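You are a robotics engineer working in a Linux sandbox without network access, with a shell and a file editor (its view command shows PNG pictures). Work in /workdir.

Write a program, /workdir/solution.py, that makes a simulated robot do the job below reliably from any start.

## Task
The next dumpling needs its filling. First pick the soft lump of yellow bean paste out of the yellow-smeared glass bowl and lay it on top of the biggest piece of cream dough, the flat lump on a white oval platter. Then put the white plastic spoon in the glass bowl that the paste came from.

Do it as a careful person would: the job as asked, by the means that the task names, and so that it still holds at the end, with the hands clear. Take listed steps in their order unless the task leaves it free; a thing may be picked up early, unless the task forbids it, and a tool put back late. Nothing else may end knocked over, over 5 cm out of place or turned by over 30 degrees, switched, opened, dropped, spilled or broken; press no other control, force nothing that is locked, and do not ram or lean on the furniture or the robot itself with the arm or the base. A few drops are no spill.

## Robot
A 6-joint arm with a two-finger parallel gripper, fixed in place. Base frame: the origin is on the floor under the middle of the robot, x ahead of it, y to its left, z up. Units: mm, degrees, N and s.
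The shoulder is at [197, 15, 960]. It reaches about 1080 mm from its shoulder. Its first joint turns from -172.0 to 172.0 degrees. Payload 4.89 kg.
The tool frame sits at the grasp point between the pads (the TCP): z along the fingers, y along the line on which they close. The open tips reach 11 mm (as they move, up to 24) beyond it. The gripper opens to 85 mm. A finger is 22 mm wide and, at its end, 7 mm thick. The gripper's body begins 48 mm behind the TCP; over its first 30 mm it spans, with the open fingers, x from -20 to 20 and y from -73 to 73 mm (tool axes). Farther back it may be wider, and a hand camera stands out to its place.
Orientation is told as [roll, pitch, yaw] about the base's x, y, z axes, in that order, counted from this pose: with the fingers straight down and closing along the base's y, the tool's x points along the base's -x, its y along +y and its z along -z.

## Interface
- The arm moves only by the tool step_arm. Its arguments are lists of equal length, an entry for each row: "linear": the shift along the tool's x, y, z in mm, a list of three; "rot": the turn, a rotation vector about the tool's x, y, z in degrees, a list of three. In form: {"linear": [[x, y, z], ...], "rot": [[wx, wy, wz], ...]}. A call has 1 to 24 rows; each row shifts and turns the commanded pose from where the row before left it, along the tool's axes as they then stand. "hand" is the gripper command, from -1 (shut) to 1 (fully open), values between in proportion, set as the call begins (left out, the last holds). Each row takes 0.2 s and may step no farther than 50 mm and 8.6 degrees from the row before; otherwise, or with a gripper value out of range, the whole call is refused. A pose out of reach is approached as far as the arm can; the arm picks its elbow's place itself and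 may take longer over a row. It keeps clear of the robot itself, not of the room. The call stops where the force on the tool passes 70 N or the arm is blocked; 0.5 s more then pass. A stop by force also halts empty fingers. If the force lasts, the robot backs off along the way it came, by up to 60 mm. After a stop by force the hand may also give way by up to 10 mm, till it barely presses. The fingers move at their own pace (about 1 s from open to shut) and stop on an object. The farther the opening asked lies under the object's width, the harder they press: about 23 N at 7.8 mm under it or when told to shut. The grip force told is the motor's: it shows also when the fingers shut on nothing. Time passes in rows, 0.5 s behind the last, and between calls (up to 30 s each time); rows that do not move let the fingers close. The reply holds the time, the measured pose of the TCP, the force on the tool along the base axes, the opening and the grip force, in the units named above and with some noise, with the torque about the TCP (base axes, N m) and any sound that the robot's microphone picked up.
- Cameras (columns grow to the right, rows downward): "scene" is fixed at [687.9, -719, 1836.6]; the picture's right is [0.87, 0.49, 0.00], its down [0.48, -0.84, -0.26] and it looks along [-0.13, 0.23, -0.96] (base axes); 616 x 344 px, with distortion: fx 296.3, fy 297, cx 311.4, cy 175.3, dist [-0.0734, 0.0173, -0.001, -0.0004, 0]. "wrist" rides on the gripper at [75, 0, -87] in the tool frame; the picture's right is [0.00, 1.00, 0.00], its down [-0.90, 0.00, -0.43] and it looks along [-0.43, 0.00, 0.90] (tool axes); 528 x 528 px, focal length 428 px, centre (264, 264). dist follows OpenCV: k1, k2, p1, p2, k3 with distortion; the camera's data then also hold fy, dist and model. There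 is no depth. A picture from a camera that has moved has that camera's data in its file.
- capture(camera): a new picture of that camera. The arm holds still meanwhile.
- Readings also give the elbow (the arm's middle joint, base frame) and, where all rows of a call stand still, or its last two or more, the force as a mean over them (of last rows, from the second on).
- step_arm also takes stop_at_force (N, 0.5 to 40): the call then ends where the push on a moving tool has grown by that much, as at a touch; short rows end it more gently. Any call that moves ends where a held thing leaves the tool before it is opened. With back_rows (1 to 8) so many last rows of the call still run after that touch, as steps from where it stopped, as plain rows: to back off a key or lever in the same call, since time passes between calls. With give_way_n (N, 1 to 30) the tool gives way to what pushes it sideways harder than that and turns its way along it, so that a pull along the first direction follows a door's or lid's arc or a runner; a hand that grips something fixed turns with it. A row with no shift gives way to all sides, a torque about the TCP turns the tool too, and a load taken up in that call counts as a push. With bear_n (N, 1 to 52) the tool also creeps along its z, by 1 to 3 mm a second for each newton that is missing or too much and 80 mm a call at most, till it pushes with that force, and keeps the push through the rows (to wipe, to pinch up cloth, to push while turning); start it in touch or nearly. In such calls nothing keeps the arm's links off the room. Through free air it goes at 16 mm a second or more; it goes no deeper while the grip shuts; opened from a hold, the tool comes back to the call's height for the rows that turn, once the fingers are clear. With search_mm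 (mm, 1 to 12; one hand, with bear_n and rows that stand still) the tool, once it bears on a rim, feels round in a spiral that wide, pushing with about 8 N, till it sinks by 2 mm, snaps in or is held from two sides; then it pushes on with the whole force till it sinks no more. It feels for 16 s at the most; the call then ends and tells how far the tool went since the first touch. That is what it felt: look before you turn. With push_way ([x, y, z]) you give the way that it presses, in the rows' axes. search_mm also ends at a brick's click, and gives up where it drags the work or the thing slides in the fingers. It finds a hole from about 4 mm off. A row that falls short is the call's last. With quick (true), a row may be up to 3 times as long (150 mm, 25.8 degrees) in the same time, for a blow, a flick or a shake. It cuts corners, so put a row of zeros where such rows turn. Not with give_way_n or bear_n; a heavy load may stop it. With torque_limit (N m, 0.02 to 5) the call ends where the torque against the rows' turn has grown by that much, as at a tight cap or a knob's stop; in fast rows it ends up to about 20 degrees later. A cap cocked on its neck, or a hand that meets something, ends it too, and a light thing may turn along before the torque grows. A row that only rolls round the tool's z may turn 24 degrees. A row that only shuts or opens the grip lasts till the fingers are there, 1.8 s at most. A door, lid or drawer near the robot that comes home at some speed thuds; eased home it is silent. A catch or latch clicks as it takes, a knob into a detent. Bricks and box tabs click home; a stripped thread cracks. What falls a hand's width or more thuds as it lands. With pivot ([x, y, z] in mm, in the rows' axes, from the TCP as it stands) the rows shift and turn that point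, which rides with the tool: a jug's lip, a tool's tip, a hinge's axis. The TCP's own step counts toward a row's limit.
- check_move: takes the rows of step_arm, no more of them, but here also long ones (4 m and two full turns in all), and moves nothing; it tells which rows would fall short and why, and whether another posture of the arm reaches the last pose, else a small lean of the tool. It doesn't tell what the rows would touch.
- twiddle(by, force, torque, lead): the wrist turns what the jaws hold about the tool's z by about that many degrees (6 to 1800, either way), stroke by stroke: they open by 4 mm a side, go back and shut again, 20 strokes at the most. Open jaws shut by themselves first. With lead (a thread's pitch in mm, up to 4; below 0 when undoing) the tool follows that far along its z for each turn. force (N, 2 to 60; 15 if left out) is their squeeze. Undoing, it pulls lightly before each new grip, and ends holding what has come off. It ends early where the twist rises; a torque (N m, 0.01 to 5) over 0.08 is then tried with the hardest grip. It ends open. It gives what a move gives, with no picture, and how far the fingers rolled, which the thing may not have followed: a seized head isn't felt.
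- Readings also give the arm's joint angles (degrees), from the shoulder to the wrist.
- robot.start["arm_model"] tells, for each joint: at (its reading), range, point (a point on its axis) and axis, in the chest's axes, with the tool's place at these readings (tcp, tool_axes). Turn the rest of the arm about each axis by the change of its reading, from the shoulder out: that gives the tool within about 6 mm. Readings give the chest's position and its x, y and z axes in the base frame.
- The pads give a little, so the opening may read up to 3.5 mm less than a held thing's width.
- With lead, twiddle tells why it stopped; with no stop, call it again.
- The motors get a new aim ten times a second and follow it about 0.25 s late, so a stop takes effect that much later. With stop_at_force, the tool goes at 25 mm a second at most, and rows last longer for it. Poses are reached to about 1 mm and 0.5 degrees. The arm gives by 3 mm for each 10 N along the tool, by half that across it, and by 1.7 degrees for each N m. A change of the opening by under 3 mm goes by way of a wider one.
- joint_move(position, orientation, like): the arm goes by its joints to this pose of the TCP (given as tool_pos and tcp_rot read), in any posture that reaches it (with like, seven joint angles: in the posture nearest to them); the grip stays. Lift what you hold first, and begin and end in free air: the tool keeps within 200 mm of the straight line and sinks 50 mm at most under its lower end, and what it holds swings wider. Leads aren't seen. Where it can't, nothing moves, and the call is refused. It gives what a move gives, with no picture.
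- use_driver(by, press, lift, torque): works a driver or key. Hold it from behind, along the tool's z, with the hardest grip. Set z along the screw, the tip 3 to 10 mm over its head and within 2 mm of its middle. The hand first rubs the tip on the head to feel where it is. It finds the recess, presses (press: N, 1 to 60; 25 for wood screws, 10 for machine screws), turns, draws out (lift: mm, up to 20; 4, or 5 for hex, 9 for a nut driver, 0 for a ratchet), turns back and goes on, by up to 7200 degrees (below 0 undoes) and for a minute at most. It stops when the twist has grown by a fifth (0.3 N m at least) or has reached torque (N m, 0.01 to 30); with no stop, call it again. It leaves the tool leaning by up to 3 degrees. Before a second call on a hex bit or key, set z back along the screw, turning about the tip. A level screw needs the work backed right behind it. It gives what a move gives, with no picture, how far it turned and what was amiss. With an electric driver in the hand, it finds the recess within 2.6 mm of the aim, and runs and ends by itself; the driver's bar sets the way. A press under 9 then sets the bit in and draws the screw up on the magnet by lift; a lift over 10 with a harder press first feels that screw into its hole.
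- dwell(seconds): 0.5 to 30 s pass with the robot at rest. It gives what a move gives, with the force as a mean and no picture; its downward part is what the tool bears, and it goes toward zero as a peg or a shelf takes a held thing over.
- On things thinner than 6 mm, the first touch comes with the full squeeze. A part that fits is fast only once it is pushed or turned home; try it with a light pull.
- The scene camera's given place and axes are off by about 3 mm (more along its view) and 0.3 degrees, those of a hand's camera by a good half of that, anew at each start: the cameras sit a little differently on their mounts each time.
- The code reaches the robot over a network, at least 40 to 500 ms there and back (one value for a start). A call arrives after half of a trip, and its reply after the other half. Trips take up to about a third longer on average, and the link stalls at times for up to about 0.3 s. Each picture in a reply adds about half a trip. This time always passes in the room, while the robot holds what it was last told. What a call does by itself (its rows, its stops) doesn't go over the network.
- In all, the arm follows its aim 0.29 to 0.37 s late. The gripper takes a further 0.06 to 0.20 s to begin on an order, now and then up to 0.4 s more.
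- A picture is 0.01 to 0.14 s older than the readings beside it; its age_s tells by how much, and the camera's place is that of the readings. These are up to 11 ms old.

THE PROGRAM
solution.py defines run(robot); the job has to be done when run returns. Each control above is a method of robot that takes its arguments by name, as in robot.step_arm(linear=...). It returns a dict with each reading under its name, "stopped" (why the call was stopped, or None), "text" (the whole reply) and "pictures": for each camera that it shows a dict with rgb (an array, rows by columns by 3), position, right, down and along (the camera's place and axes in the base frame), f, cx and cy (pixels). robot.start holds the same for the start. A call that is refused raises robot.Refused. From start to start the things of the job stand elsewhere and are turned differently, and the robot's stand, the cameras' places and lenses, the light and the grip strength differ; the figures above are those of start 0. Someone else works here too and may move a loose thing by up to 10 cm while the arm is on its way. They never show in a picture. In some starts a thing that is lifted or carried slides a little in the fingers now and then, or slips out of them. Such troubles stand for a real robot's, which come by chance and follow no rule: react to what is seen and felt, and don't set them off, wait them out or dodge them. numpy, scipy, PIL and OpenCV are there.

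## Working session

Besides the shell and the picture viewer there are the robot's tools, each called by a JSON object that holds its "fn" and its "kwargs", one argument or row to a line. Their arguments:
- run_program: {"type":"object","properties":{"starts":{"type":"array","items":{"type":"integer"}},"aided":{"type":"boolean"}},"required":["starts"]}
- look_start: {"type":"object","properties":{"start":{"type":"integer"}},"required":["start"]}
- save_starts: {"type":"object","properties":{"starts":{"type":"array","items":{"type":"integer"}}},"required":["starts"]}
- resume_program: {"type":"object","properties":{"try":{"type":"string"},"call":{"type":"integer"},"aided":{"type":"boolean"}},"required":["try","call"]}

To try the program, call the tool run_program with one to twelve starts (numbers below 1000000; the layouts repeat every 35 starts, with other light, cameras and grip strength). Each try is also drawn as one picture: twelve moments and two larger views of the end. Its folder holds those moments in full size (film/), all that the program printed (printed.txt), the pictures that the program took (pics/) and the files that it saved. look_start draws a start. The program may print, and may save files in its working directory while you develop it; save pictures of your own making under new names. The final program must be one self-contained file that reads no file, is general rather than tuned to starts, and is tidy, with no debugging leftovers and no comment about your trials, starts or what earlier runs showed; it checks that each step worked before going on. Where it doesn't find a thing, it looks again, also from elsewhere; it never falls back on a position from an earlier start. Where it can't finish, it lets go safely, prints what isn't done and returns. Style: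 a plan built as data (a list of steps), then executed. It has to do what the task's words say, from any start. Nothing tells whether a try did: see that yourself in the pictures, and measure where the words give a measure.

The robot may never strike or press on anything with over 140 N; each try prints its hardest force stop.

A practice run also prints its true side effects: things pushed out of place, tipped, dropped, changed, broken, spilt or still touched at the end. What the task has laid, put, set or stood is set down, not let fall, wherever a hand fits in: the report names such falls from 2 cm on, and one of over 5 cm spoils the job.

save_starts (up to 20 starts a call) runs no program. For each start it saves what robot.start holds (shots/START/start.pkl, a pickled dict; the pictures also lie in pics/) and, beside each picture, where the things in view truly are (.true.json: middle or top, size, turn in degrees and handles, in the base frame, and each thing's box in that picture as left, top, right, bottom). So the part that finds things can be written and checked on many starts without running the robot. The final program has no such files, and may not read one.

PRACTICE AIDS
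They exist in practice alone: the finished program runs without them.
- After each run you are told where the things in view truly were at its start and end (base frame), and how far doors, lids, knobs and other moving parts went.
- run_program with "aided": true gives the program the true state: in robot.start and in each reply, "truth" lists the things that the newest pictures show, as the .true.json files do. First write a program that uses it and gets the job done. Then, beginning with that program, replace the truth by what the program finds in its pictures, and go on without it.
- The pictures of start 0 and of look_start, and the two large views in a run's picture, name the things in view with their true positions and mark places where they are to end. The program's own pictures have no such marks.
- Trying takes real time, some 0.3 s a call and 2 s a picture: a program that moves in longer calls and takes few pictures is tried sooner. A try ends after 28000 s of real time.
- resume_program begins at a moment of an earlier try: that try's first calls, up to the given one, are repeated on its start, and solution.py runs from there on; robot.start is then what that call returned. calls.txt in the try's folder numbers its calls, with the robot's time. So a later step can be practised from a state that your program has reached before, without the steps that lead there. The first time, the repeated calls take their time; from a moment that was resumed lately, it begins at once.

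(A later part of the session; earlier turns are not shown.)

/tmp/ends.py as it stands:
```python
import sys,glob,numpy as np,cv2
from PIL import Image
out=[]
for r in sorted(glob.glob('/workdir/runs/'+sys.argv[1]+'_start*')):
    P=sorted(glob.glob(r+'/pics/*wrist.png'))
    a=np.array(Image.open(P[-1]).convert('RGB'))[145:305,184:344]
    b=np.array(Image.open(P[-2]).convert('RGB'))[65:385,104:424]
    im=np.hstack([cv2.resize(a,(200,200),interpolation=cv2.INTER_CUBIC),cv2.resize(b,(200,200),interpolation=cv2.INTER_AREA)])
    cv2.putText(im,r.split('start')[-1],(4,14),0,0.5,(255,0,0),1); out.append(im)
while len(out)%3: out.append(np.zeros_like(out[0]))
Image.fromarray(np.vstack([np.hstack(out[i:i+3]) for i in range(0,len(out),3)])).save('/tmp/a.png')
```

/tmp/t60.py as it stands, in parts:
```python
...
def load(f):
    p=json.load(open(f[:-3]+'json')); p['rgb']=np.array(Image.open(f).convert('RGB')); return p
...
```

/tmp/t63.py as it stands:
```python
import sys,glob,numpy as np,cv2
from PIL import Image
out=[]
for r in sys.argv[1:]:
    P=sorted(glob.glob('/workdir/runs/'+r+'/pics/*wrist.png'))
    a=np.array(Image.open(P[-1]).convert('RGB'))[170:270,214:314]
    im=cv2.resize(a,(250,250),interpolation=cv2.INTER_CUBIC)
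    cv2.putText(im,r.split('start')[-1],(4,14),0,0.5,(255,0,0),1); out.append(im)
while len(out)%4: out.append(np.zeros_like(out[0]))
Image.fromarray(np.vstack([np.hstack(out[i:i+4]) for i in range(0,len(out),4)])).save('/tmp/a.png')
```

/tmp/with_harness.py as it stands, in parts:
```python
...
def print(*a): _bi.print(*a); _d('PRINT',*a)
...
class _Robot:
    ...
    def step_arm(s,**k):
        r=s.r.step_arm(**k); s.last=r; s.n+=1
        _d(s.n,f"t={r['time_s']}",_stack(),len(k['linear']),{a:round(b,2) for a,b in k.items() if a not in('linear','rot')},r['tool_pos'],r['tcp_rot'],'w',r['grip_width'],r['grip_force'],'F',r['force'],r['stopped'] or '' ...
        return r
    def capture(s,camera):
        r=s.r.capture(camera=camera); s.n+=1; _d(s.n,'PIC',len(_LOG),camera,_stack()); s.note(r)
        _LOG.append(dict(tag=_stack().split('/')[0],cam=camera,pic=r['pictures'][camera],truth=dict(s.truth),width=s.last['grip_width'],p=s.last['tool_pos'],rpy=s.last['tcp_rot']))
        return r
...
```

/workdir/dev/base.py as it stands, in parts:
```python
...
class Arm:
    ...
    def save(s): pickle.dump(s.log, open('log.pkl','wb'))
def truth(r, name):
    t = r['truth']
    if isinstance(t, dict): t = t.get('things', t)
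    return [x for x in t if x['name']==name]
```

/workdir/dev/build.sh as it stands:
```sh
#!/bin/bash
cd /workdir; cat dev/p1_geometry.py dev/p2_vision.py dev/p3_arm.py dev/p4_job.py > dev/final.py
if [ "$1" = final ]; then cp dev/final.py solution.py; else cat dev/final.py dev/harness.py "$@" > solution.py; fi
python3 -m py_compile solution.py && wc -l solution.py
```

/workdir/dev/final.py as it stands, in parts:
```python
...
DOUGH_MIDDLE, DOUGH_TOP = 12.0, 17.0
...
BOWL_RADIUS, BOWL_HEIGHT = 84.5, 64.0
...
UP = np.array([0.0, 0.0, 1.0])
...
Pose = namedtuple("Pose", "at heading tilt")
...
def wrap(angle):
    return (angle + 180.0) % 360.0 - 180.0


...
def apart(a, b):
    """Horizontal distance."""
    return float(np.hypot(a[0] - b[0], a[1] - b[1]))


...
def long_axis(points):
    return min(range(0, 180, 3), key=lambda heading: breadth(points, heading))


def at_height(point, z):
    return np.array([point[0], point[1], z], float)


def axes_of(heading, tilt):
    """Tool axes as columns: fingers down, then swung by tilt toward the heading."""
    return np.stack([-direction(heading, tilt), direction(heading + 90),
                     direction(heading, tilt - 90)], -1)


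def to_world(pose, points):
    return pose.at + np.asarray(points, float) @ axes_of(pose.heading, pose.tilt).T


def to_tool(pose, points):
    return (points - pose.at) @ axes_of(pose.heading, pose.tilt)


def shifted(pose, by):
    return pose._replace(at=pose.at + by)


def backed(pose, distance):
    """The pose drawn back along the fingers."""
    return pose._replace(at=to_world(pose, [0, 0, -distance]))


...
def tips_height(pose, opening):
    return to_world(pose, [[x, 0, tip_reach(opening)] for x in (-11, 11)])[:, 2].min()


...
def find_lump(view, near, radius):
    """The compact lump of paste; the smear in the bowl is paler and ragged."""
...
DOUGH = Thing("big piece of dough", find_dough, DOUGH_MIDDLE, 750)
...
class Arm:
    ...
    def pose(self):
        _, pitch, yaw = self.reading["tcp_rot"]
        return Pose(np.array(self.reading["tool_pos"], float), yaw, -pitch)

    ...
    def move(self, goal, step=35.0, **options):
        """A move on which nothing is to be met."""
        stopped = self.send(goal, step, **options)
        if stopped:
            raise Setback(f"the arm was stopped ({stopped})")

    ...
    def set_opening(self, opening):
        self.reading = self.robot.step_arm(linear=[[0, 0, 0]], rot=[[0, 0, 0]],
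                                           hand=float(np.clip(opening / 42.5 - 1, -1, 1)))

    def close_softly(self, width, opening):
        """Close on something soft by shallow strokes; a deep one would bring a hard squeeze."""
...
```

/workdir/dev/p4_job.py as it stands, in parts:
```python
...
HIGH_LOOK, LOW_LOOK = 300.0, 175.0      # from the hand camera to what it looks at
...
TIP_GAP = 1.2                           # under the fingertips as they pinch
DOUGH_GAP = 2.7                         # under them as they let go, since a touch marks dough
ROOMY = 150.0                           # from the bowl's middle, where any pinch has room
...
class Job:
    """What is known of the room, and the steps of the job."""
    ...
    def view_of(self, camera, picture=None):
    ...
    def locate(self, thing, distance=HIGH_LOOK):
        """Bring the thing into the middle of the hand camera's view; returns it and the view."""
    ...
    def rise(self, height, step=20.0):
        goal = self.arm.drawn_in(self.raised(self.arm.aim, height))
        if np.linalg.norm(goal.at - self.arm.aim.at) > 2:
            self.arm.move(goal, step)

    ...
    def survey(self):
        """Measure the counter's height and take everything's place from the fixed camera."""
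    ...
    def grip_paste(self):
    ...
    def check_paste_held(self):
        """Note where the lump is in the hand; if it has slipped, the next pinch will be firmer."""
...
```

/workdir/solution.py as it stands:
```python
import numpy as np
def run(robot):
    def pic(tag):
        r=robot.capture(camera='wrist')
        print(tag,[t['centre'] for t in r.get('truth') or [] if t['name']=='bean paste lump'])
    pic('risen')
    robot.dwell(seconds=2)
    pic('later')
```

View /tmp/a.png

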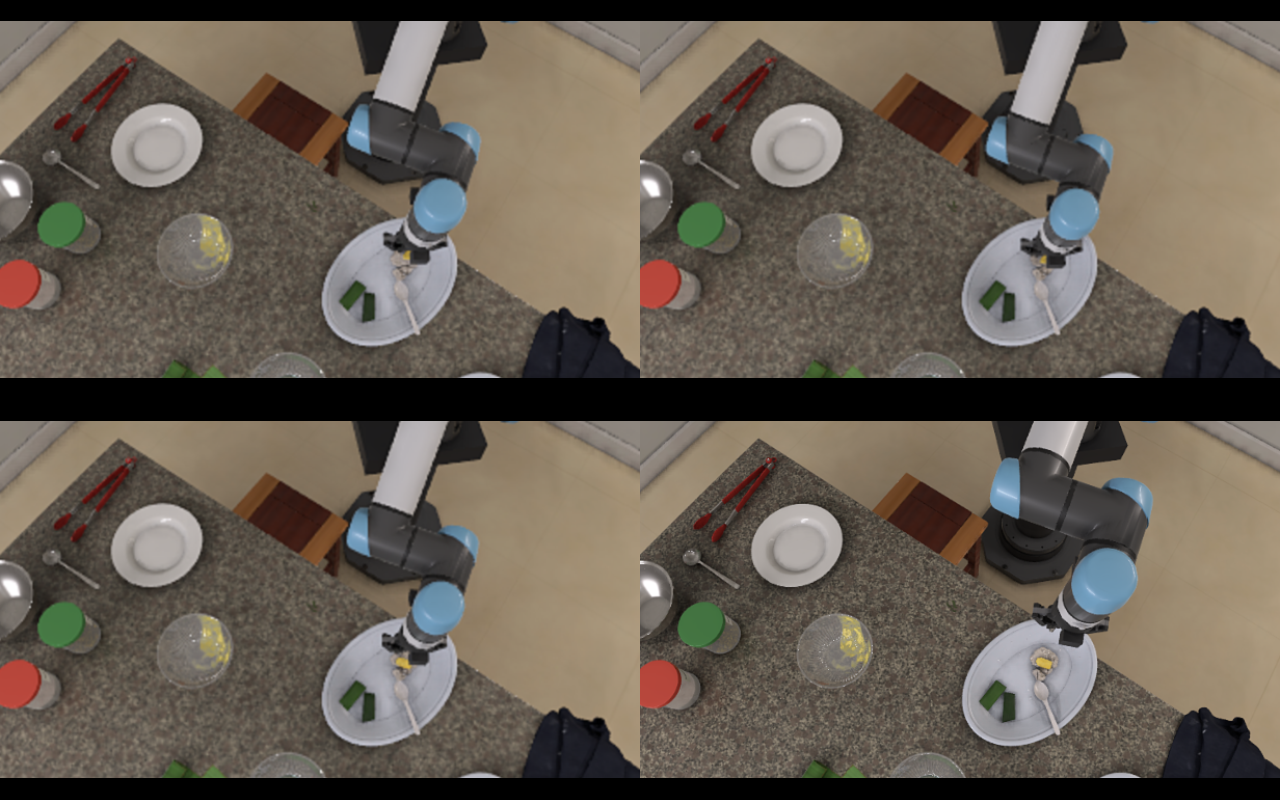

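```bash
cd /workdir; cat > dev/cling.py <<'E'

# practice only: many releases on the dough at several gaps
N=24; GAPS=(0.7,1.7,2.7)
def run(robot):
    R=_Robot(robot); job=Job(R); job.survey(); out=[]; keep=[]
    job.grip_paste(); arm=job.arm
    job.rise(BOWL_HEIGHT+14,10.0); job.check_paste_held()
    dough,_=job.locate(DOUGH,LOW_LOOK)
    ax=long_axis(dough.outline); hd=min((ax+90,ax-90),key=lambda h:abs(wrap(h-arm.pose.heading)))
    tilt=job.taken.pose.tilt; closed=job.taken.closed; w=arm.opening
    def true():
        v=job.view_of('wrist'); return np.array(R.truth['bean paste lump']['centre'],float),v
    base=Pose(np.zeros(3),hd,tilt)
    lift=job.counter+DOUGH_TOP-tips_height(base,w)
    for k in range(N):
        gap=GAPS[k%len(GAPS)]
        p=shifted(base,at_height(dough.at-to_world(base,job.grip),lift))
        arm.move(shifted(p,25*UP),15.0); a,v=true()
        if a[2]<832: out.append('LOST'); break
        l=find_lump(v,to_world(arm.pose,job.grip),18)
        if l: job.grip=to_tool(arm.pose,l.at)
        a0=a-arm.pose.at
        arm.move(shifted(p,12*UP),5.0); arm.move(shifted(p,gap*UP),2.0)
        a=a0+arm.pose.at; w=arm.opening; exp=to_world(arm.pose,job.grip)
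        arm.set_opening(w+9); m,v=true(); l=find_lump(v,exp,18)
        seen=None if l is None else (l.at-exp)@axes_of(hd,0)
        arm.move(backed(arm.aim,30),1.4); b,v=true()
        d=(b-a)@axes_of(hd,0); e=(m-a)@axes_of(hd,0); stuck=apart(a,b)>3.5 or b[2]>822.5
        out.append('%.1f'%gap+(' STUCK open(%.0f,%.0f z%.0f) end(%.0f,%.0f z%.0f)'%(e[0],e[1],m[2],d[0],d[1],b[2]) if stuck else '')+('' if seen is not None and np.hypot(*seen[:2])<1.8 else ' seen %s'%(None if seen is None else seen[:2])))
        if stuck: keep+=_LOG[-3:]
        l=find_lump(v,b,10)
        if l is None or abs(wrap(2*(long_axis(l.outline)-hd)))>50 or apart(b,dough.at)>12 or b[2]>822.5: out.append('end'); break
        q=shifted(base,at_height(l.at-to_world(base,job.grip*[1,0,1]),lift+0.2))
        arm.move(shifted(q,12*UP),5.0); arm.move(q,2.0)
        arm.close_softly(w+2,closed); arm.move(shifted(q,20*UP),10.0)
        job.grip=job.grip*[1,0,1]
    print('w%.1f tilt%.0f: '%(closed,tilt)+' | '.join(out)); _pk.dump(keep,open('log.pkl','wb'))
E
dev/build.sh dev/cling.py
```

```text
1318 solution.py
```

{"fn": "run_program", "kwargs": {
  "starts": [169,165,4],
  "aided": true
}}

```text
start 169: the program ran to its end; ended at 148 s after 70 calls; force stops 0; side effects: none; picture: runs/087_start169/film.png
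truly, at the start (base frame, mm): bean paste lump middle [706.0, -525.0, 805.0]; dough lump middle [712.0, -242.0, 810.0]; plastic spoon middle [824.0, -263.0, 823.0], turned -174.0 degrees; glass paste bowl middle [629.0, -701.0, 832.0], turned -52.0 degrees; dough piece middle [741.0, -245.0, 811.0]; dough piece middle [749.0, -263.0, 811.0]; oval platter middle [758.0, -288.0, 818.0], turned -151.0 degrees
truly, at the end (base frame, mm): bean paste lump middle [706.0, -251.0, 821.0]; dough lump middle [712.0, -242.0, 810.0]; plastic spoon middle [824.0, -263.0, 823.0], turned -174.0 degrees; glass paste bowl middle [629.0, -701.0, 832.0], turned -52.0 degrees; dough piece middle [741.0, -245.0, 811.0]; dough piece middle [749.0, -263.0, 811.0]; oval platter middle [758.0, -288.0, 818.0], turned -150.0 degrees; untied leaf parcel middle [806.0, -345.0, 810.0]; untied leaf parcel middle [775.0, -375.0, 811.0]; rice bowl middle [1013.0, -417.0, 826.0], turned -135.0 degrees; glass oil bowl middle [956.0, -544.0, 832.0], turned -135.0 degrees; oval platter middle [1142.0, -193.0, 818.0], turned -113.0 degrees
truly, parts that move: top island drawer unit drawer slides from 0 (shut) to 475 (open) mm: 0 at the start, 0 to 0 on the way, 0 at the end
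w18.9 tilt-0: 0.7 | 1.7 | 2.7 STUCK open(0,-4 z822) end(-0,-6 z821) seen [ 1.1 -4.3] | 0.7 | LOST

start 165: the program ran to its end; ended at 122 s after 60 calls; force stops 0; side effects: none; picture: runs/087_start165/film.png
truly, at the start (base frame, mm): bean paste lump middle [741.0, -560.0, 805.0]; dough lump middle [748.0, -277.0, 810.0]; plastic spoon middle [859.0, -298.0, 823.0], turned -174.0 degrees; glass paste bowl middle [726.0, -695.0, 832.0], turned 82.0 degrees; leaf shred middle [583.0, -459.0, 801.0]; leaf shred middle [588.0, -468.0, 801.0]
truly, at the end (base frame, mm): bean paste lump middle [743.0, -280.0, 821.0]; dough lump middle [748.0, -277.0, 810.0]; plastic spoon middle [859.0, -298.0, 823.0], turned -174.0 degrees; glass paste bowl middle [726.0, -695.0, 832.0], turned 82.0 degrees; dough piece middle [776.0, -280.0, 811.0]; dough piece middle [784.0, -298.0, 811.0]; oval platter middle [793.0, -323.0, 818.0], turned -150.0 degrees; untied leaf parcel middle [842.0, -380.0, 810.0]; untied leaf parcel middle [810.0, -410.0, 811.0]; glass oil bowl middle [992.0, -579.0, 832.0], turned -135.0 degrees
truly, parts that move: top island drawer unit drawer slides from 0 (shut) to 475 (open) mm: 0 at the start, 0 to 0 on the way, 0 at the end
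w19.2 tilt-0: 0.7 | 1.7 seen [0.9 1.6] | 2.7 seen [2. 1.] | LOST

start 4: the program ran to its end; ended at 71 s after 34 calls; force stops 0; side effects: none; picture: runs/087_start4/film.png
truly, at the start (base frame, mm): bean paste lump middle [741.0, -489.0, 805.0]; dough lump middle [748.0, -207.0, 810.0]; plastic spoon middle [859.0, -227.0, 823.0], turned -174.0 degrees; glass paste bowl middle [677.0, -679.0, 832.0], turned -88.0 degrees; leaf shred middle [583.0, -388.0, 801.0]; leaf shred middle [588.0, -397.0, 801.0]; dinner plate middle [368.0, -749.0, 812.0], turned -135.0 degrees
truly, at the end (base frame, mm): bean paste lump middle [747.0, -202.0, 821.0]; dough lump middle [748.0, -207.0, 810.0]; plastic spoon middle [859.0, -227.0, 823.0], turned -174.0 degrees; glass paste bowl middle [677.0, -679.0, 832.0], turned -88.0 degrees; dough piece middle [776.0, -209.0, 811.0]; dough piece middle [784.0, -228.0, 811.0]; oval platter middle [793.0, -252.0, 818.0], turned -150.0 degrees; untied leaf parcel middle [842.0, -309.0, 810.0]; untied leaf parcel middle [810.0, -339.0, 811.0]; rice bowl middle [1049.0, -381.0, 826.0], turned -135.0 degrees; glass oil bowl middle [992.0, -508.0, 832.0], turned -135.0 degrees; leaf shred middle [1049.0, -475.0, 801.0]
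truly, parts that move: top island drawer unit drawer slides from 0 (shut) to 475 (open) mm: 0 at the start, 0 to 0 on the way, 0 at the end
w18.7 tilt-0: 0.7 STUCK open(0,4 z821) end(0,4 z821) seen [0.1 3.7] | LOST
```

```bash
cd /workdir; grep -n "set_opening\|PIC" runs/087_start4/debug.txt | tail -12; echo; grep -n "set_opening\|PIC" runs/087_start169/debug.txt | sed -n 8,40p; python3 - <<'E'
import pickle,numpy as np,cv2
from PIL import Image
rows=[]
for r in ('087_start4','087_start169'):
    L=pickle.load(open(f'/workdir/runs/{r}/log.pkl','rb'))
    rows.append(np.hstack([cv2.resize(l['pic']['rgb'][130:330,164:364],(400,400),interpolation=cv2.INTER_CUBIC) for l in L[:3]]))
Image.fromarray(np.vstack(rows)).save('/tmp/a.png')
E
```

```text
26:8 PIC 3 wrist grip_paste/pinch/second_look/look_past_glass/look/view_of
30:9 t=21.5 grip_paste/pinch/hover/set_opening 1 {'hand': -0.24} [777.1, -427.3, 1004.7] [-0.1, 5.1, -35.4] w 32.3 0.1 F [0.2, 0.1, -0.5]  
33:12 PIC 4 wrist grip_paste/pinch/hover/view_of
39:16 t=37.1 grip_paste/pinch/close_softly/set_opening 1 {'hand': -0.56} [745.3, -492.4, 825.8] [0.2, -0.2, -44.9] w 16.3 0.4 F [-0.2, -0.6, 0.6]  
41:18 PIC 5 wrist check_paste_held/view_of
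45:20 PIC 6 wrist locate/look/view_of
49:22 PIC 7 wrist view_of
54:25 t=53.4 set_opening 1 {'hand': -0.4} [751.9, -207.5, 842.1] [0.3, 0.0, -12.2] w 25.3 0.2 F [0.0, -0.1, -0.5]  
55:26 PIC 8 wrist view_of
59:28 PIC 9 wrist view_of
63:31 t=66.5 close_softly/set_opening 1 {'hand': -0.56} [753.5, -202.2, 843.1] [0.3, 0.1, -12.2] w 18.5 0.0 F [0.4, 0.1, -0.4]  
66:34 PIC 10 wrist view_of

41:18 PIC 5 wrist check_paste_held/view_of
45:20 PIC 6 wrist locate/look/view_of
49:22 PIC 7 wrist view_of
54:25 t=56.4 set_opening 1 {'hand': -0.35} [707.4, -245.2, 841.2] [0.1, 0.2, -9.1] w 27.5 0.1 F [0.2, -1.2, 0.2]  
55:26 PIC 8 wrist view_of
59:28 PIC 9 wrist view_of
63:31 t=70.0 close_softly/set_opening 1 {'hand': -0.56} [707.8, -246.7, 842.3] [0.1, 0.2, -9.1] w 18.7 0.2 F [-0.6, -0.2, -0.5]  
66:34 PIC 10 wrist view_of
71:37 t=80.8 set_opening 1 {'hand': -0.35} [706.9, -245.2, 843.9] [0.1, 0.2, -9.1] w 27.9 0.1 F [-0.3, 0.2, 0.0]  
72:38 PIC 11 wrist view_of
76:40 PIC 12 wrist view_of
80:43 t=94.6 close_softly/set_opening 1 {'hand': -0.56} [708.3, -247.4, 843.3] [0.1, 0.2, -9.1] w 18.6 0.0 F [0.7, 0.3, 0.9]  
83:46 PIC 13 wrist view_of
88:49 t=105.1 set_opening 1 {'hand': -0.35} [709.3, -245.2, 845.7] [0.1, 0.2, -9.1] w 28.0 0.0 F [1.1, 0.1, 0.6]  
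89:50 PIC 14 wrist view_of
93:52 PIC 15 wrist view_of
98:55 t=119.0 close_softly/set_opening 1 {'hand': -0.56} [709.5, -252.4, 843.9] [0.1, 0.2, -9.1] w 18.5 0.1 F [1.1, -0.1, 0.2]  
101:58 PIC 16 wrist view_of
106:61 t=129.6 set_opening 1 {'hand': -0.35} [710.7, -245.8, 844.5] [0.1, 0.2, -9.1] w 27.9 0.1 F [-0.2, 0.8, -0.1]  
107:62 PIC 17 wrist view_of
111:64 PIC 18 wrist view_of
115:67 t=143.4 close_softly/set_opening 1 {'hand': -0.56} [712.3, -247.7, 845.3] [0.1, 0.2, -9.1] w 18.8 0.1 F [0.5, 0.1, -0.3]  
118:70 PIC 19 wrist view_of
```

View /tmp/a.png

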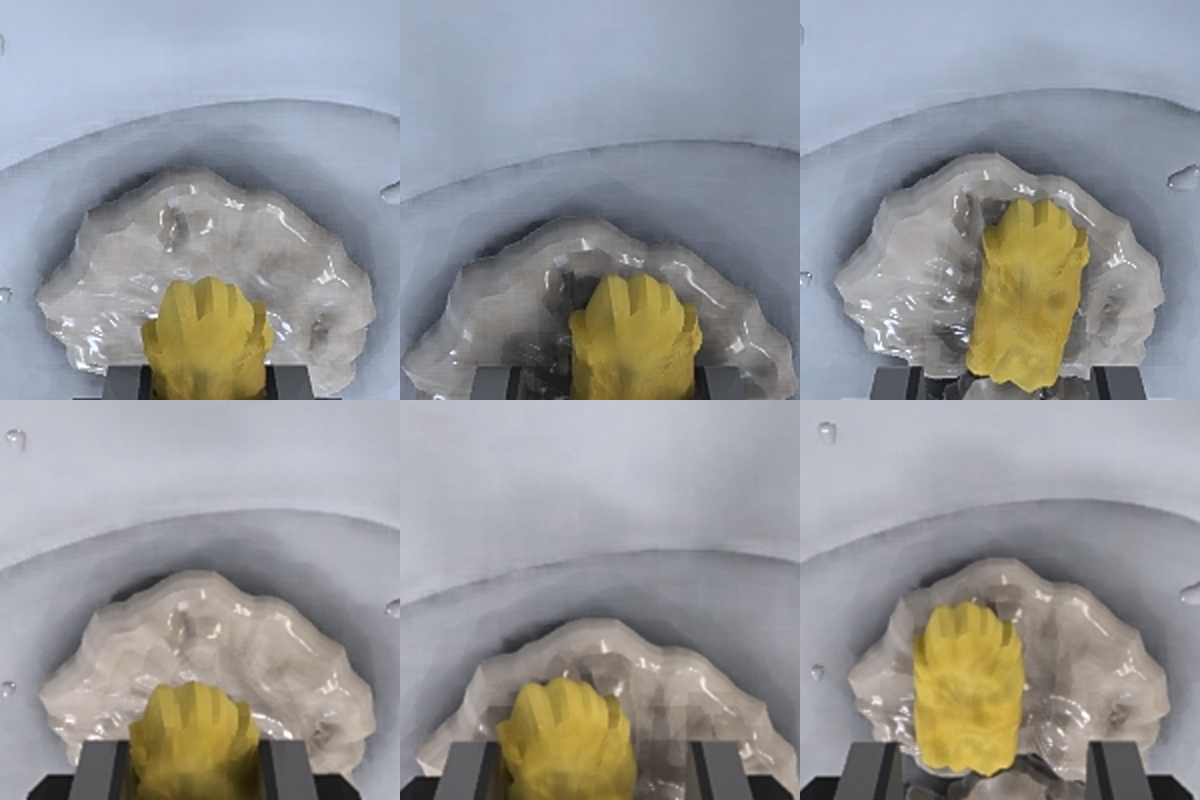

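```bash
cd /workdir; cat > solution.py <<'E'
import numpy as np
def run(robot):
    def pic(tag):
        r=robot.capture(camera='wrist')
        print(tag,[t['centre'] for t in r.get('truth') or [] if t['name']=='bean paste lump'])
    pic('open')
    robot.dwell(seconds=3); pic('wait')
    for k in range(3):
        r=robot.step_arm(linear=[[0,1.0,0]]*2,rot=[[0,0,0]]*2); pic(r['tool_pos'])
    for k in range(3):
        r=robot.step_arm(linear=[[0,0,-1.4]]*3,rot=[[0,0,0]]*3); pic(r['tool_pos'])
E

```

```text
(no output)
```

{"fn": "resume_program", "kwargs": {
  "try": "087_start4",
  "call": 25,
  "aided": true
}}

```text
start 4: the program ran to its end; ended at 69 s after 15 calls; force stops 0; side effects: none; picture: runs/088_start4/film.png
truly, at the start (base frame, mm): bean paste lump middle [741.0, -489.0, 805.0]; dough lump middle [748.0, -207.0, 810.0]; plastic spoon middle [859.0, -227.0, 823.0], turned -174.0 degrees; glass paste bowl middle [677.0, -679.0, 832.0], turned -88.0 degrees; leaf shred middle [583.0, -388.0, 801.0]; leaf shred middle [588.0, -397.0, 801.0]; dinner plate middle [368.0, -749.0, 812.0], turned -135.0 degrees
truly, at the end (base frame, mm): bean paste lump middle [748.0, -205.0, 821.0]; dough lump middle [748.0, -207.0, 810.0]; plastic spoon middle [859.0, -227.0, 823.0], turned -174.0 degrees; glass paste bowl middle [677.0, -679.0, 832.0], turned -88.0 degrees; dough piece middle [776.0, -209.0, 811.0]; dough piece middle [784.0, -228.0, 811.0]; oval platter middle [793.0, -252.0, 818.0], turned -150.0 degrees; untied leaf parcel middle [842.0, -309.0, 810.0]; untied leaf parcel middle [810.0, -339.0, 811.0]; rice bowl middle [1049.0, -381.0, 826.0], turned -135.0 degrees; glass oil bowl middle [992.0, -508.0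, 832.0], turned -135.0 degrees; leaf shred middle [1049.0, -475.0, 801.0]
truly, parts that move: top island drawer unit drawer slides from 0 (shut) to 475 (open) mm: 0 at the start, 0 to 0 on the way, 0 at the end; second island drawer unit drawer slides from 0 (shut) to 475 (open) mm: 0 at the start, 0 to 0 on the way, 0 at the end
open [[747.0, -205.0, 821.0]]
wait [[747.0, -205.0, 821.0]]
[752.7, -206.2, 841.8] [[747.0, -205.0, 821.0]]
[753.8, -203.9, 842.7] [[747.0, -205.0, 821.0]]
[754.3, -201.8, 842.8] [[747.0, -203.0, 821.0]]
[755.5, -201.5, 846.6] [[748.0, -203.0, 822.0]]
[754.1, -201.6, 850.5] [[748.0, -205.0, 821.0]]
[754.5, -202.3, 854.5] [[748.0, -205.0, 821.0]]
```

```bash
cd /workdir; sed -i 's/^DOUGH_GAP = 2.7 /DOUGH_GAP = 1.8 /' dev/p4_job.py; dev/build.sh final; cp solution.py dev/final_v4.py; diff dev/final_v3.py dev/final_v4.py; awk 'length>100{print FILENAME": "FNR": "length}' solution.py; python3 -m pyflakes solution.py 2>&1 | head
```

```text
1234 solution.py
661a662
> DOUGH_GAP = 1.8                         # under them as they let go, since a touch marks dough
1040c1041
<             lift = self.counter + DOUGH_TOP + 0.7 - tips_height(pose, self.arm.opening)
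---
>             lift = self.counter + DOUGH_TOP + DOUGH_GAP - tips_height(pose, self.arm.opening)
python3.13: No module named pyflakes
```

{"fn": "run_program", "kwargs": {
  "starts": [175,176,177,178,179,180,181,182,183,184,185,186]
}}

```text
start 175: the program ran to its end; ended at 108 s after 55 calls; force stops 0; side effects: none; picture: runs/089_start175/film.png
truly, at the start (base frame, mm): bean paste lump middle [671.0, -560.0, 805.0]; dough lump middle [677.0, -277.0, 810.0]; plastic spoon middle [788.0, -298.0, 823.0], turned -174.0 degrees; glass paste bowl middle [625.0, -753.0, 832.0], turned -28.0 degrees; dough piece middle [706.0, -280.0, 811.0]; dough piece middle [713.0, -298.0, 811.0]; oval platter middle [723.0, -323.0, 818.0], turned -150.0 degrees; untied leaf parcel middle [739.0, -410.0, 811.0]; untied leaf parcel middle [771.0, -380.0, 810.0]
truly, at the end (base frame, mm): bean paste lump middle [674.0, -279.0, 821.0]; dough lump middle [677.0, -277.0, 810.0]; plastic spoon middle [633.0, -762.0, 831.0], turned 127.0 degrees; glass paste bowl middle [625.0, -753.0, 832.0], turned -28.0 degrees; dough piece middle [706.0, -280.0, 811.0]; dough piece middle [713.0, -298.0, 811.0]; oval platter middle [723.0, -323.0, 818.0], turned -150.0 degrees; untied leaf parcel middle [739.0, -410.0, 811.0]; rice bowl middle [978.0, -452.0, 826.0], turned -135.0 degrees; tied leaf parcel middle [1018.0, -185.0, 810.0]; tied leaf parcel middle [1029.0, -218.0, 813.0]; leaf tie middle [1048.0, -260.0, 817.0]; glass oil bowl middle [921.0, -579.0, 832.0], turned -135.0 degrees
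truly, parts that move: top island drawer unit drawer slides from 0 (shut) to 475 (open) mm: 0 at the start, 0 to 0 on the way, 0 at the end
Done: the paste lies on the dough and the spoon in the paste bowl.

start 176: the program ran to its end; ended at 108 s after 55 calls; force stops 0; side effects: none; picture: runs/089_start176/film.png
truly, at the start (base frame, mm): bean paste lump middle [635.0, -525.0, 805.0]; dough lump middle [642.0, -242.0, 810.0]; plastic spoon middle [753.0, -263.0, 823.0], turned -174.0 degrees; glass paste bowl middle [523.0, -620.0, 832.0], turned -140.0 degrees; leaf shred middle [476.0, -424.0, 801.0]; leaf shred middle [482.0, -433.0, 801.0]
truly, at the end (base frame, mm): bean paste lump middle [640.0, -245.0, 821.0]; dough lump middle [642.0, -242.0, 810.0]; plastic spoon middle [529.0, -632.0, 832.0], turned 127.0 degrees; glass paste bowl middle [523.0, -621.0, 832.0], turned -140.0 degrees; dough piece middle [670.0, -245.0, 811.0]; dough piece middle [678.0, -263.0, 811.0]; oval platter middle [687.0, -288.0, 818.0], turned -151.0 degrees; untied leaf parcel middle [735.0, -345.0, 810.0]; untied leaf parcel middle [704.0, -375.0, 811.0]; rice bowl middle [943.0, -417.0, 826.0], turned -135.0 degrees; tied leaf parcel middle [983.0, -150.0, 810.0]; tied leaf parcel middle [993.0, -182.0, 813.0]; leaf tie middle [1013.0, -225.0, 817.0]; glass oil bowl middle [885.0, -544.0, 832.0], turned -135.0 degrees
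truly, parts that move: top island drawer unit drawer slides from 0 (shut) to 475 (open) mm: 0 at the start, 0 to 0 on the way, 0 at the end
Done: the paste lies on the dough and the spoon in the paste bowl.

start 177: the program ran to its end; ended at 102 s after 55 calls; force stops 0; side effects: none; picture: runs/089_start177/film.png
truly, at the start (base frame, mm): bean paste lump middle [777.0, -524.0, 805.0]; dough lump middle [783.0, -242.0, 810.0]; plastic spoon middle [894.0, -263.0, 823.0], turned -174.0 degrees; glass paste bowl middle [697.0, -717.0, 832.0], turned -106.0 degrees; leaf shred middle [618.0, -424.0, 801.0]; leaf shred middle [624.0, -432.0, 801.0]
truly, at the end (base frame, mm): bean paste lump middle [778.0, -243.0, 821.0]; dough lump middle [783.0, -242.0, 810.0]; plastic spoon middle [706.0, -724.0, 831.0], turned 132.0 degrees; glass paste bowl middle [697.0, -717.0, 832.0], turned -106.0 degrees; dough piece middle [812.0, -245.0, 811.0]; dough piece middle [820.0, -263.0, 811.0]; oval platter middle [829.0, -287.0, 818.0], turned -150.0 degrees; untied leaf parcel middle [877.0, -345.0, 810.0]; untied leaf parcel middle [845.0, -374.0, 811.0]; rice bowl middle [1084.0, -417.0, 826.0], turned -135.0 degrees; tied leaf parcel middle [1125.0, -150.0, 810.0]; tied leaf parcel middle [1135.0, -182.0, 813.0]; leaf tie middle [1154.0, -225.0, 817.0]; glass oil bowl middle [1027.0, -544.0, 832.0], turned -135.0 degrees
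truly, parts that move: top island drawer unit drawer slides from 0 (shut) to 475 (open) mm: 0 at the start, 0 to 0 on the way, 0 at the end
Done: the paste lies on the dough and the spoon in the paste bowl.

start 178: the program ran to its end; ended at 107 s after 55 calls; force stops 0; side effects: none; picture: runs/089_start178/film.png
truly, at the start (base frame, mm): bean paste lump middle [706.0, -524.0, 805.0]; dough lump middle [712.0, -242.0, 810.0]; plastic spoon middle [824.0, -263.0, 823.0], turned -174.0 degrees; glass paste bowl middle [678.0, -727.0, 832.0], turned -45.0 degrees; dinner plate middle [332.0, -785.0, 812.0], turned -135.0 degrees; leaf shred middle [547.0, -424.0, 801.0]; leaf shred middle [553.0, -433.0, 801.0]
truly, at the end (base frame, mm): bean paste lump middle [712.0, -245.0, 821.0]; dough lump middle [712.0, -242.0, 810.0]; plastic spoon middle [684.0, -737.0, 831.0], turned 129.0 degrees; glass paste bowl middle [677.0, -727.0, 832.0], turned -45.0 degrees; dough piece middle [741.0, -245.0, 811.0]; dough piece middle [749.0, -263.0, 811.0]; oval platter middle [758.0, -288.0, 818.0], turned -150.0 degrees; untied leaf parcel middle [806.0, -345.0, 810.0]; untied leaf parcel middle [775.0, -374.0, 811.0]; rice bowl middle [1013.0, -417.0, 826.0], turned -135.0 degrees; glass oil bowl middle [956.0, -544.0, 832.0], turned -135.0 degrees
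Done: the paste lies on the dough and the spoon in the paste bowl.

start 179: the program ran to its end; ended at 102 s after 55 calls; force stops 0; side effects: none; picture: runs/089_start179/film.png
truly, at the start (base frame, mm): bean paste lump middle [741.0, -489.0, 805.0]; dough lump middle [748.0, -207.0, 810.0]; plastic spoon middle [859.0, -228.0, 823.0], turned -174.0 degrees; glass paste bowl middle [677.0, -680.0, 832.0], turned -88.0 degrees; dinner plate middle [368.0, -750.0, 812.0], turned -135.0 degrees; leaf shred middle [582.0, -388.0, 801.0]; leaf shred middle [588.0, -397.0, 801.0]
truly, at the end (base frame, mm): bean paste lump middle [744.0, -208.0, 821.0]; dough lump middle [748.0, -207.0, 810.0]; plastic spoon middle [681.0, -683.0, 831.0], turned 133.0 degrees; glass paste bowl middle [677.0, -679.0, 832.0], turned -88.0 degrees; dough piece middle [776.0, -209.0, 811.0]; dough piece middle [784.0, -228.0, 811.0]; oval platter middle [793.0, -252.0, 818.0], turned -150.0 degrees; untied leaf parcel middle [842.0, -310.0, 810.0]; untied leaf parcel middle [810.0, -339.0, 811.0]; rice bowl middle [1049.0, -381.0, 826.0], turned -135.0 degrees; tied leaf parcel middle [1089.0, -115.0, 810.0]; tied leaf parcel middle [1099.0, -147.0, 813.0]; leaf tie middle [1119.0, -190.0, 817.0]; glass oil bowl middle [992.0, -509.0, 832.0], turned -135.0 degrees
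truly, parts that move: top island drawer unit drawer slides from 0 (shut) to 475 (open) mm: 0 at the start, 0 to 0 on the way, 0 at the end
Done: the paste lies on the dough and the spoon in the paste bowl.

start 180: the program ran to its end; ended at 124 s after 59 calls; force stops 0; side effects: none; picture: runs/089_start180/film.png
truly, at the start (base frame, mm): bean paste lump middle [706.0, -595.0, 805.0]; dough lump middle [712.0, -313.0, 810.0]; plastic spoon middle [824.0, -334.0, 823.0], turned -174.0 degrees; glass paste bowl middle [672.0, -719.0, 832.0], turned -42.0 degrees; dough piece middle [741.0, -316.0, 811.0]; dough piece middle [749.0, -334.0, 811.0]; oval platter middle [758.0, -358.0, 818.0], turned -151.0 degrees; untied leaf parcel middle [775.0, -445.0, 811.0]
truly, at the end (base frame, mm): bean paste lump middle [711.0, -313.0, 821.0]; dough lump middle [712.0, -313.0, 810.0]; plastic spoon middle [679.0, -729.0, 831.0], turned 131.0 degrees; glass paste bowl middle [672.0, -719.0, 832.0], turned -42.0 degrees; dough piece middle [741.0, -316.0, 811.0]; dough piece middle [749.0, -334.0, 811.0]; oval platter middle [758.0, -358.0, 818.0], turned -150.0 degrees; untied leaf parcel middle [806.0, -416.0, 810.0]; untied leaf parcel middle [775.0, -445.0, 811.0]; rice bowl middle [1013.0, -487.0, 826.0], turned -135.0 degrees; tied leaf parcel middle [1054.0, -221.0, 810.0]; tied leaf parcel middle [1064.0, -253.0, 813.0]; leaf tie middle [1083.0, -296.0, 817.0]; glass oil bowl middle [956.0, -615.0, 832.0], turned -135.0 degrees
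truly, parts that move: top island drawer unit drawer slides from 0 (shut) to 475 (open) mm: 0 at the start, 0 to 0 on the way, 0 at the end
Done: the paste lies on the dough and the spoon in the paste bowl.

start 181: the program ran to its end; ended at 143 s after 72 calls; force stops 0; side effects: none; picture: runs/089_start181/film.png
truly, at the start (base frame, mm): bean paste lump middle [671.0, -560.0, 805.0]; dough lump middle [677.0, -277.0, 810.0]; plastic spoon middle [788.0, -298.0, 823.0], turned -174.0 degrees; glass paste bowl middle [541.0, -689.0, 832.0], turned -142.0 degrees; leaf shred middle [512.0, -459.0, 801.0]; leaf shred middle [518.0, -468.0, 801.0]; dough piece middle [706.0, -280.0, 811.0]; dough piece middle [713.0, -298.0, 811.0]; oval platter middle [723.0, -323.0, 818.0], turned -150.0 degrees; untied leaf parcel middle [739.0, -410.0, 811.0]; untied leaf parcel middle [771.0, -380.0, 810.0]
truly, at the end (base frame, mm): bean paste lump middle [674.0, -275.0, 821.0]; dough lump middle [677.0, -277.0, 810.0]; plastic spoon middle [550.0, -699.0, 831.0], turned 126.0 degrees; glass paste bowl middle [542.0, -690.0, 832.0], turned -142.0 degrees; dough piece middle [706.0, -280.0, 811.0]; dough piece middle [713.0, -298.0, 811.0]; oval platter middle [723.0, -323.0, 818.0], turned -150.0 degrees; untied leaf parcel middle [771.0, -380.0, 810.0]; untied leaf parcel middle [739.0, -410.0, 811.0]; leaf shred middle [518.0, -468.0, 801.0]; rice bowl middle [978.0, -452.0, 826.0], turned -135.0 degrees; tied leaf parcel middle [1018.0, -185.0, 810.0]; tied leaf parcel middle [1029.0, -218.0, 813.0]; leaf tie middle [1048.0, -260.0, 817.0]; glass oil bowl middle [921.0, -579.0, 832.0], turned -135.0 degrees
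truly, parts that move: top island drawer unit drawer slides from 0 (shut) to 475 (open) mm: 0 at the start, 0 to 0 on the way, 0 at the end
lay paste: the bean paste is not in the hand
check paste: the paste does not lie on the dough
Done: the paste lies on the dough and the spoon in the paste bowl.

start 182: the program ran to its end; ended at 152 s after 75 calls; force stops 0; side effects: none; picture: runs/089_start182/film.png
truly, at the start (base frame, mm): bean paste lump middle [671.0, -489.0, 805.0]; dough lump middle [677.0, -207.0, 810.0]; plastic spoon middle [788.0, -227.0, 823.0], turned -174.0 degrees; glass paste bowl middle [598.0, -593.0, 832.0], turned -141.0 degrees; leaf shred middle [512.0, -388.0, 801.0]; leaf shred middle [518.0, -397.0, 801.0]
truly, at the end (base frame, mm): bean paste lump middle [675.0, -206.0, 821.0]; dough lump middle [677.0, -207.0, 810.0]; plastic spoon middle [608.0, -603.0, 832.0], turned 132.0 degrees; glass paste bowl middle [598.0, -594.0, 832.0], turned -142.0 degrees; dough piece middle [706.0, -209.0, 811.0]; dough piece middle [714.0, -228.0, 811.0]; oval platter middle [723.0, -252.0, 818.0], turned -150.0 degrees; untied leaf parcel middle [771.0, -309.0, 810.0]; untied leaf parcel middle [739.0, -339.0, 811.0]; leaf shred middle [518.0, -397.0, 801.0]; rice bowl middle [978.0, -381.0, 826.0], turned -135.0 degrees; tied leaf parcel middle [1018.0, -115.0, 810.0]; tied leaf parcel middle [1029.0, -147.0, 813.0]; leaf tie middle [1048.0, -189.0, 817.0]; glass oil bowl middle [921.0, -508.0, 832.0], turned -135.0 degrees; tied leaf parcel middle [1056.0, -118.0, 810.0]
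truly, parts that move: top island drawer unit drawer slides from 0 (shut) to 475 (open) mm: 0 at the start, 0 to 0 on the way, 0 at the end
Done: the paste lies on the dough and the spoon in the paste bowl.

start 183: the program ran to its end; ended at 145 s after 77 calls; force stops 0; side effects: none; picture: runs/089_start183/film.png
truly, at the start (base frame, mm): bean paste lump middle [706.0, -595.0, 805.0]; dough lump middle [712.0, -313.0, 810.0]; plastic spoon middle [824.0, -334.0, 823.0], turned -174.0 degrees; glass paste bowl middle [615.0, -672.0, 832.0], turned 162.0 degrees
truly, at the end (base frame, mm): bean paste lump middle [713.0, -313.0, 821.0]; dough lump middle [712.0, -313.0, 810.0]; plastic spoon middle [624.0, -679.0, 831.0], turned 131.0 degrees; glass paste bowl middle [615.0, -671.0, 832.0], turned 162.0 degrees; dough piece middle [741.0, -315.0, 811.0]; dough piece middle [749.0, -334.0, 811.0]; oval platter middle [758.0, -358.0, 818.0], turned -150.0 degrees; untied leaf parcel middle [806.0, -416.0, 810.0]; untied leaf parcel middle [775.0, -445.0, 811.0]; rice bowl middle [1013.0, -487.0, 826.0], turned -135.0 degrees; glass oil bowl middle [956.0, -614.0, 832.0], turned -135.0 degrees
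truly, parts that move: top island drawer unit drawer slides from 0 (shut) to 475 (open) mm: 0 at the start, 0 to 0 on the way, 0 at the end
Done: the paste lies on the dough and the spoon in the paste bowl.

start 184: the program ran to its end; ended at 113 s after 55 calls; force stops 0; side effects: none; picture: runs/089_start184/film.png
truly, at the start (base frame, mm): bean paste lump middle [741.0, -560.0, 805.0]; dough lump middle [748.0, -277.0, 810.0]; plastic spoon middle [859.0, -298.0, 823.0], turned -174.0 degrees; glass paste bowl middle [658.0, -753.0, 832.0], turned -56.0 degrees; dough piece middle [776.0, -280.0, 811.0]; leaf shred middle [588.0, -468.0, 801.0]; dough piece middle [784.0, -298.0, 811.0]; oval platter middle [793.0, -323.0, 818.0], turned -150.0 degrees; untied leaf parcel middle [810.0, -410.0, 811.0]; untied leaf parcel middle [842.0, -380.0, 810.0]
truly, at the end (base frame, mm): bean paste lump middle [745.0, -277.0, 821.0]; dough lump middle [748.0, -277.0, 810.0]; plastic spoon middle [667.0, -760.0, 831.0], turned 130.0 degrees; glass paste bowl middle [658.0, -753.0, 832.0], turned -56.0 degrees; dough piece middle [776.0, -280.0, 811.0]; dough piece middle [784.0, -298.0, 811.0]; oval platter middle [793.0, -323.0, 818.0], turned -150.0 degrees; untied leaf parcel middle [842.0, -380.0, 810.0]; untied leaf parcel middle [810.0, -410.0, 811.0]; leaf shred middle [588.0, -468.0, 801.0]; tie offcut middle [1065.0, -179.0, 814.0]; tied leaf parcel middle [1089.0, -185.0, 810.0]; glass oil bowl middle [992.0, -579.0, 832.0], turned -135.0 degrees
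truly, parts that move: top island drawer unit drawer slides from 0 (shut) to 475 (open) mm: 0 at the start, 0 to 0 on the way, 0 at the end
Done: the paste lies on the dough and the spoon in the paste bowl.

start 185: the program ran to its end; ended at 152 s after 75 calls; force stops 0; side effects: none; picture: runs/089_start185/film.png
truly, at the start (base frame, mm): bean paste lump middle [671.0, -489.0, 805.0]; dough lump middle [677.0, -207.0, 810.0]; plastic spoon middle [788.0, -227.0, 823.0], turned -174.0 degrees; glass paste bowl middle [575.0, -539.0, 832.0], turned 18.0 degrees; dough piece middle [706.0, -209.0, 811.0]; dough piece middle [713.0, -228.0, 811.0]; oval platter middle [723.0, -252.0, 818.0], turned -150.0 degrees; untied leaf parcel middle [739.0, -339.0, 811.0]; untied leaf parcel middle [771.0, -309.0, 810.0]
truly, at the end (base frame, mm): bean paste lump middle [673.0, -206.0, 821.0]; dough lump middle [677.0, -207.0, 810.0]; plastic spoon middle [583.0, -545.0, 831.0], turned 135.0 degrees; glass paste bowl middle [575.0, -539.0, 832.0], turned 18.0 degrees; dough piece middle [706.0, -209.0, 811.0]; dough piece middle [713.0, -228.0, 811.0]; oval platter middle [723.0, -252.0, 818.0], turned -150.0 degrees; untied leaf parcel middle [771.0, -309.0, 810.0]; untied leaf parcel middle [739.0, -339.0, 811.0]; rice bowl middle [978.0, -381.0, 826.0], turned -135.0 degrees; leaf tie middle [1048.0, -189.0, 817.0]; glass oil bowl middle [921.0, -508.0, 832.0], turned -135.0 degrees
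Done: the paste lies on the dough and the spoon in the paste bowl.

start 186: the program ran to its end; ended at 111 s after 55 calls; force stops 0; side effects: none; picture: runs/089_start186/film.png
truly, at the start (base frame, mm): bean paste lump middle [741.0, -560.0, 805.0]; dough lump middle [748.0, -277.0, 810.0]; plastic spoon middle [859.0, -298.0, 823.0], turned -174.0 degrees; glass paste bowl middle [727.0, -759.0, 832.0], turned -174.0 degrees; leaf shred middle [582.0, -459.0, 801.0]; leaf shred middle [588.0, -468.0, 801.0]
truly, at the end (base frame, mm): bean paste lump middle [745.0, -282.0, 821.0]; dough lump middle [748.0, -277.0, 810.0]; plastic spoon middle [738.0, -775.0, 832.0], turned 132.0 degrees; glass paste bowl middle [728.0, -761.0, 832.0], turned -174.0 degrees; dough piece middle [776.0, -280.0, 811.0]; dough piece middle [784.0, -298.0, 811.0]; oval platter middle [793.0, -323.0, 818.0], turned -151.0 degrees; untied leaf parcel middle [842.0, -380.0, 810.0]; untied leaf parcel middle [810.0, -410.0, 811.0]; rice bowl middle [1049.0, -452.0, 826.0], turned -135.0 degrees; tied leaf parcel middle [1089.0, -186.0, 810.0]; tied leaf parcel middle [1099.0, -218.0, 813.0]; leaf tie middle [1119.0, -260.0, 817.0]; glass oil bowl middle [992.0, -579.0, 832.0], turned -135.0 degrees
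truly, parts that move: top island drawer unit drawer slides from 0 (shut) to 475 (open) mm: 0 at the start, 0 to 0 on the way, 0 at the end
Done: the paste lies on the dough and the spoon in the paste bowl.
```

```bash
cd /workdir; python3 /tmp/ends.py 089; cp /tmp/a.png /tmp/b.png; python3 /tmp/t63.py $(cd runs; ls -d 089_*); cat runs/089_start181/calls.txt | sed -n 14,45p | tr '\n' ';'; ls runs/089_start181/pics | grep png | tr '\n' ' '
```

```text
14 33.1 s step_arm;15 34.6 s step_arm;16 36.5 s step_arm;17 39.4 s step_arm;18 39.6 s capture;19 41.7 s step_arm;20 43.4 s step_arm;21 43.6 s capture;22 45.3 s step_arm;23 45.4 s capture;24 47.5 s step_arm;25 47.6 s capture;26 49.3 s step_arm;27 51.3 s step_arm;28 55.0 s step_arm;29 55.2 s capture;30 58.8 s step_arm;31 61.6 s step_arm;32 63.1 s step_arm;33 64.6 s step_arm;34 67.5 s step_arm;35 67.7 s capture;36 71.4 s step_arm;37 71.5 s capture;38 73.8 s step_arm;39 74.0 s capture;40 76.6 s step_arm;41 79.3 s step_arm;42 80.6 s step_arm;43 86.3 s step_arm;44 88.6 s step_arm;45 90.3 s step_arm;000_scene.png 000_wrist.png 003_wrist.png 005_wrist.png 008_wrist.png 010_wrist.png 015_wrist.png 023_wrist.png 027_wrist.png 029_wrist.png 032_wrist.png 037_wrist.png 045_wrist.png 047_wrist.png 050_wrist.png 059_wrist.png 062_wrist.png 064_wrist.png 065_scene.png 070_wrist.png 081_wrist.png 089_wrist.png 092_wrist.png 
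```

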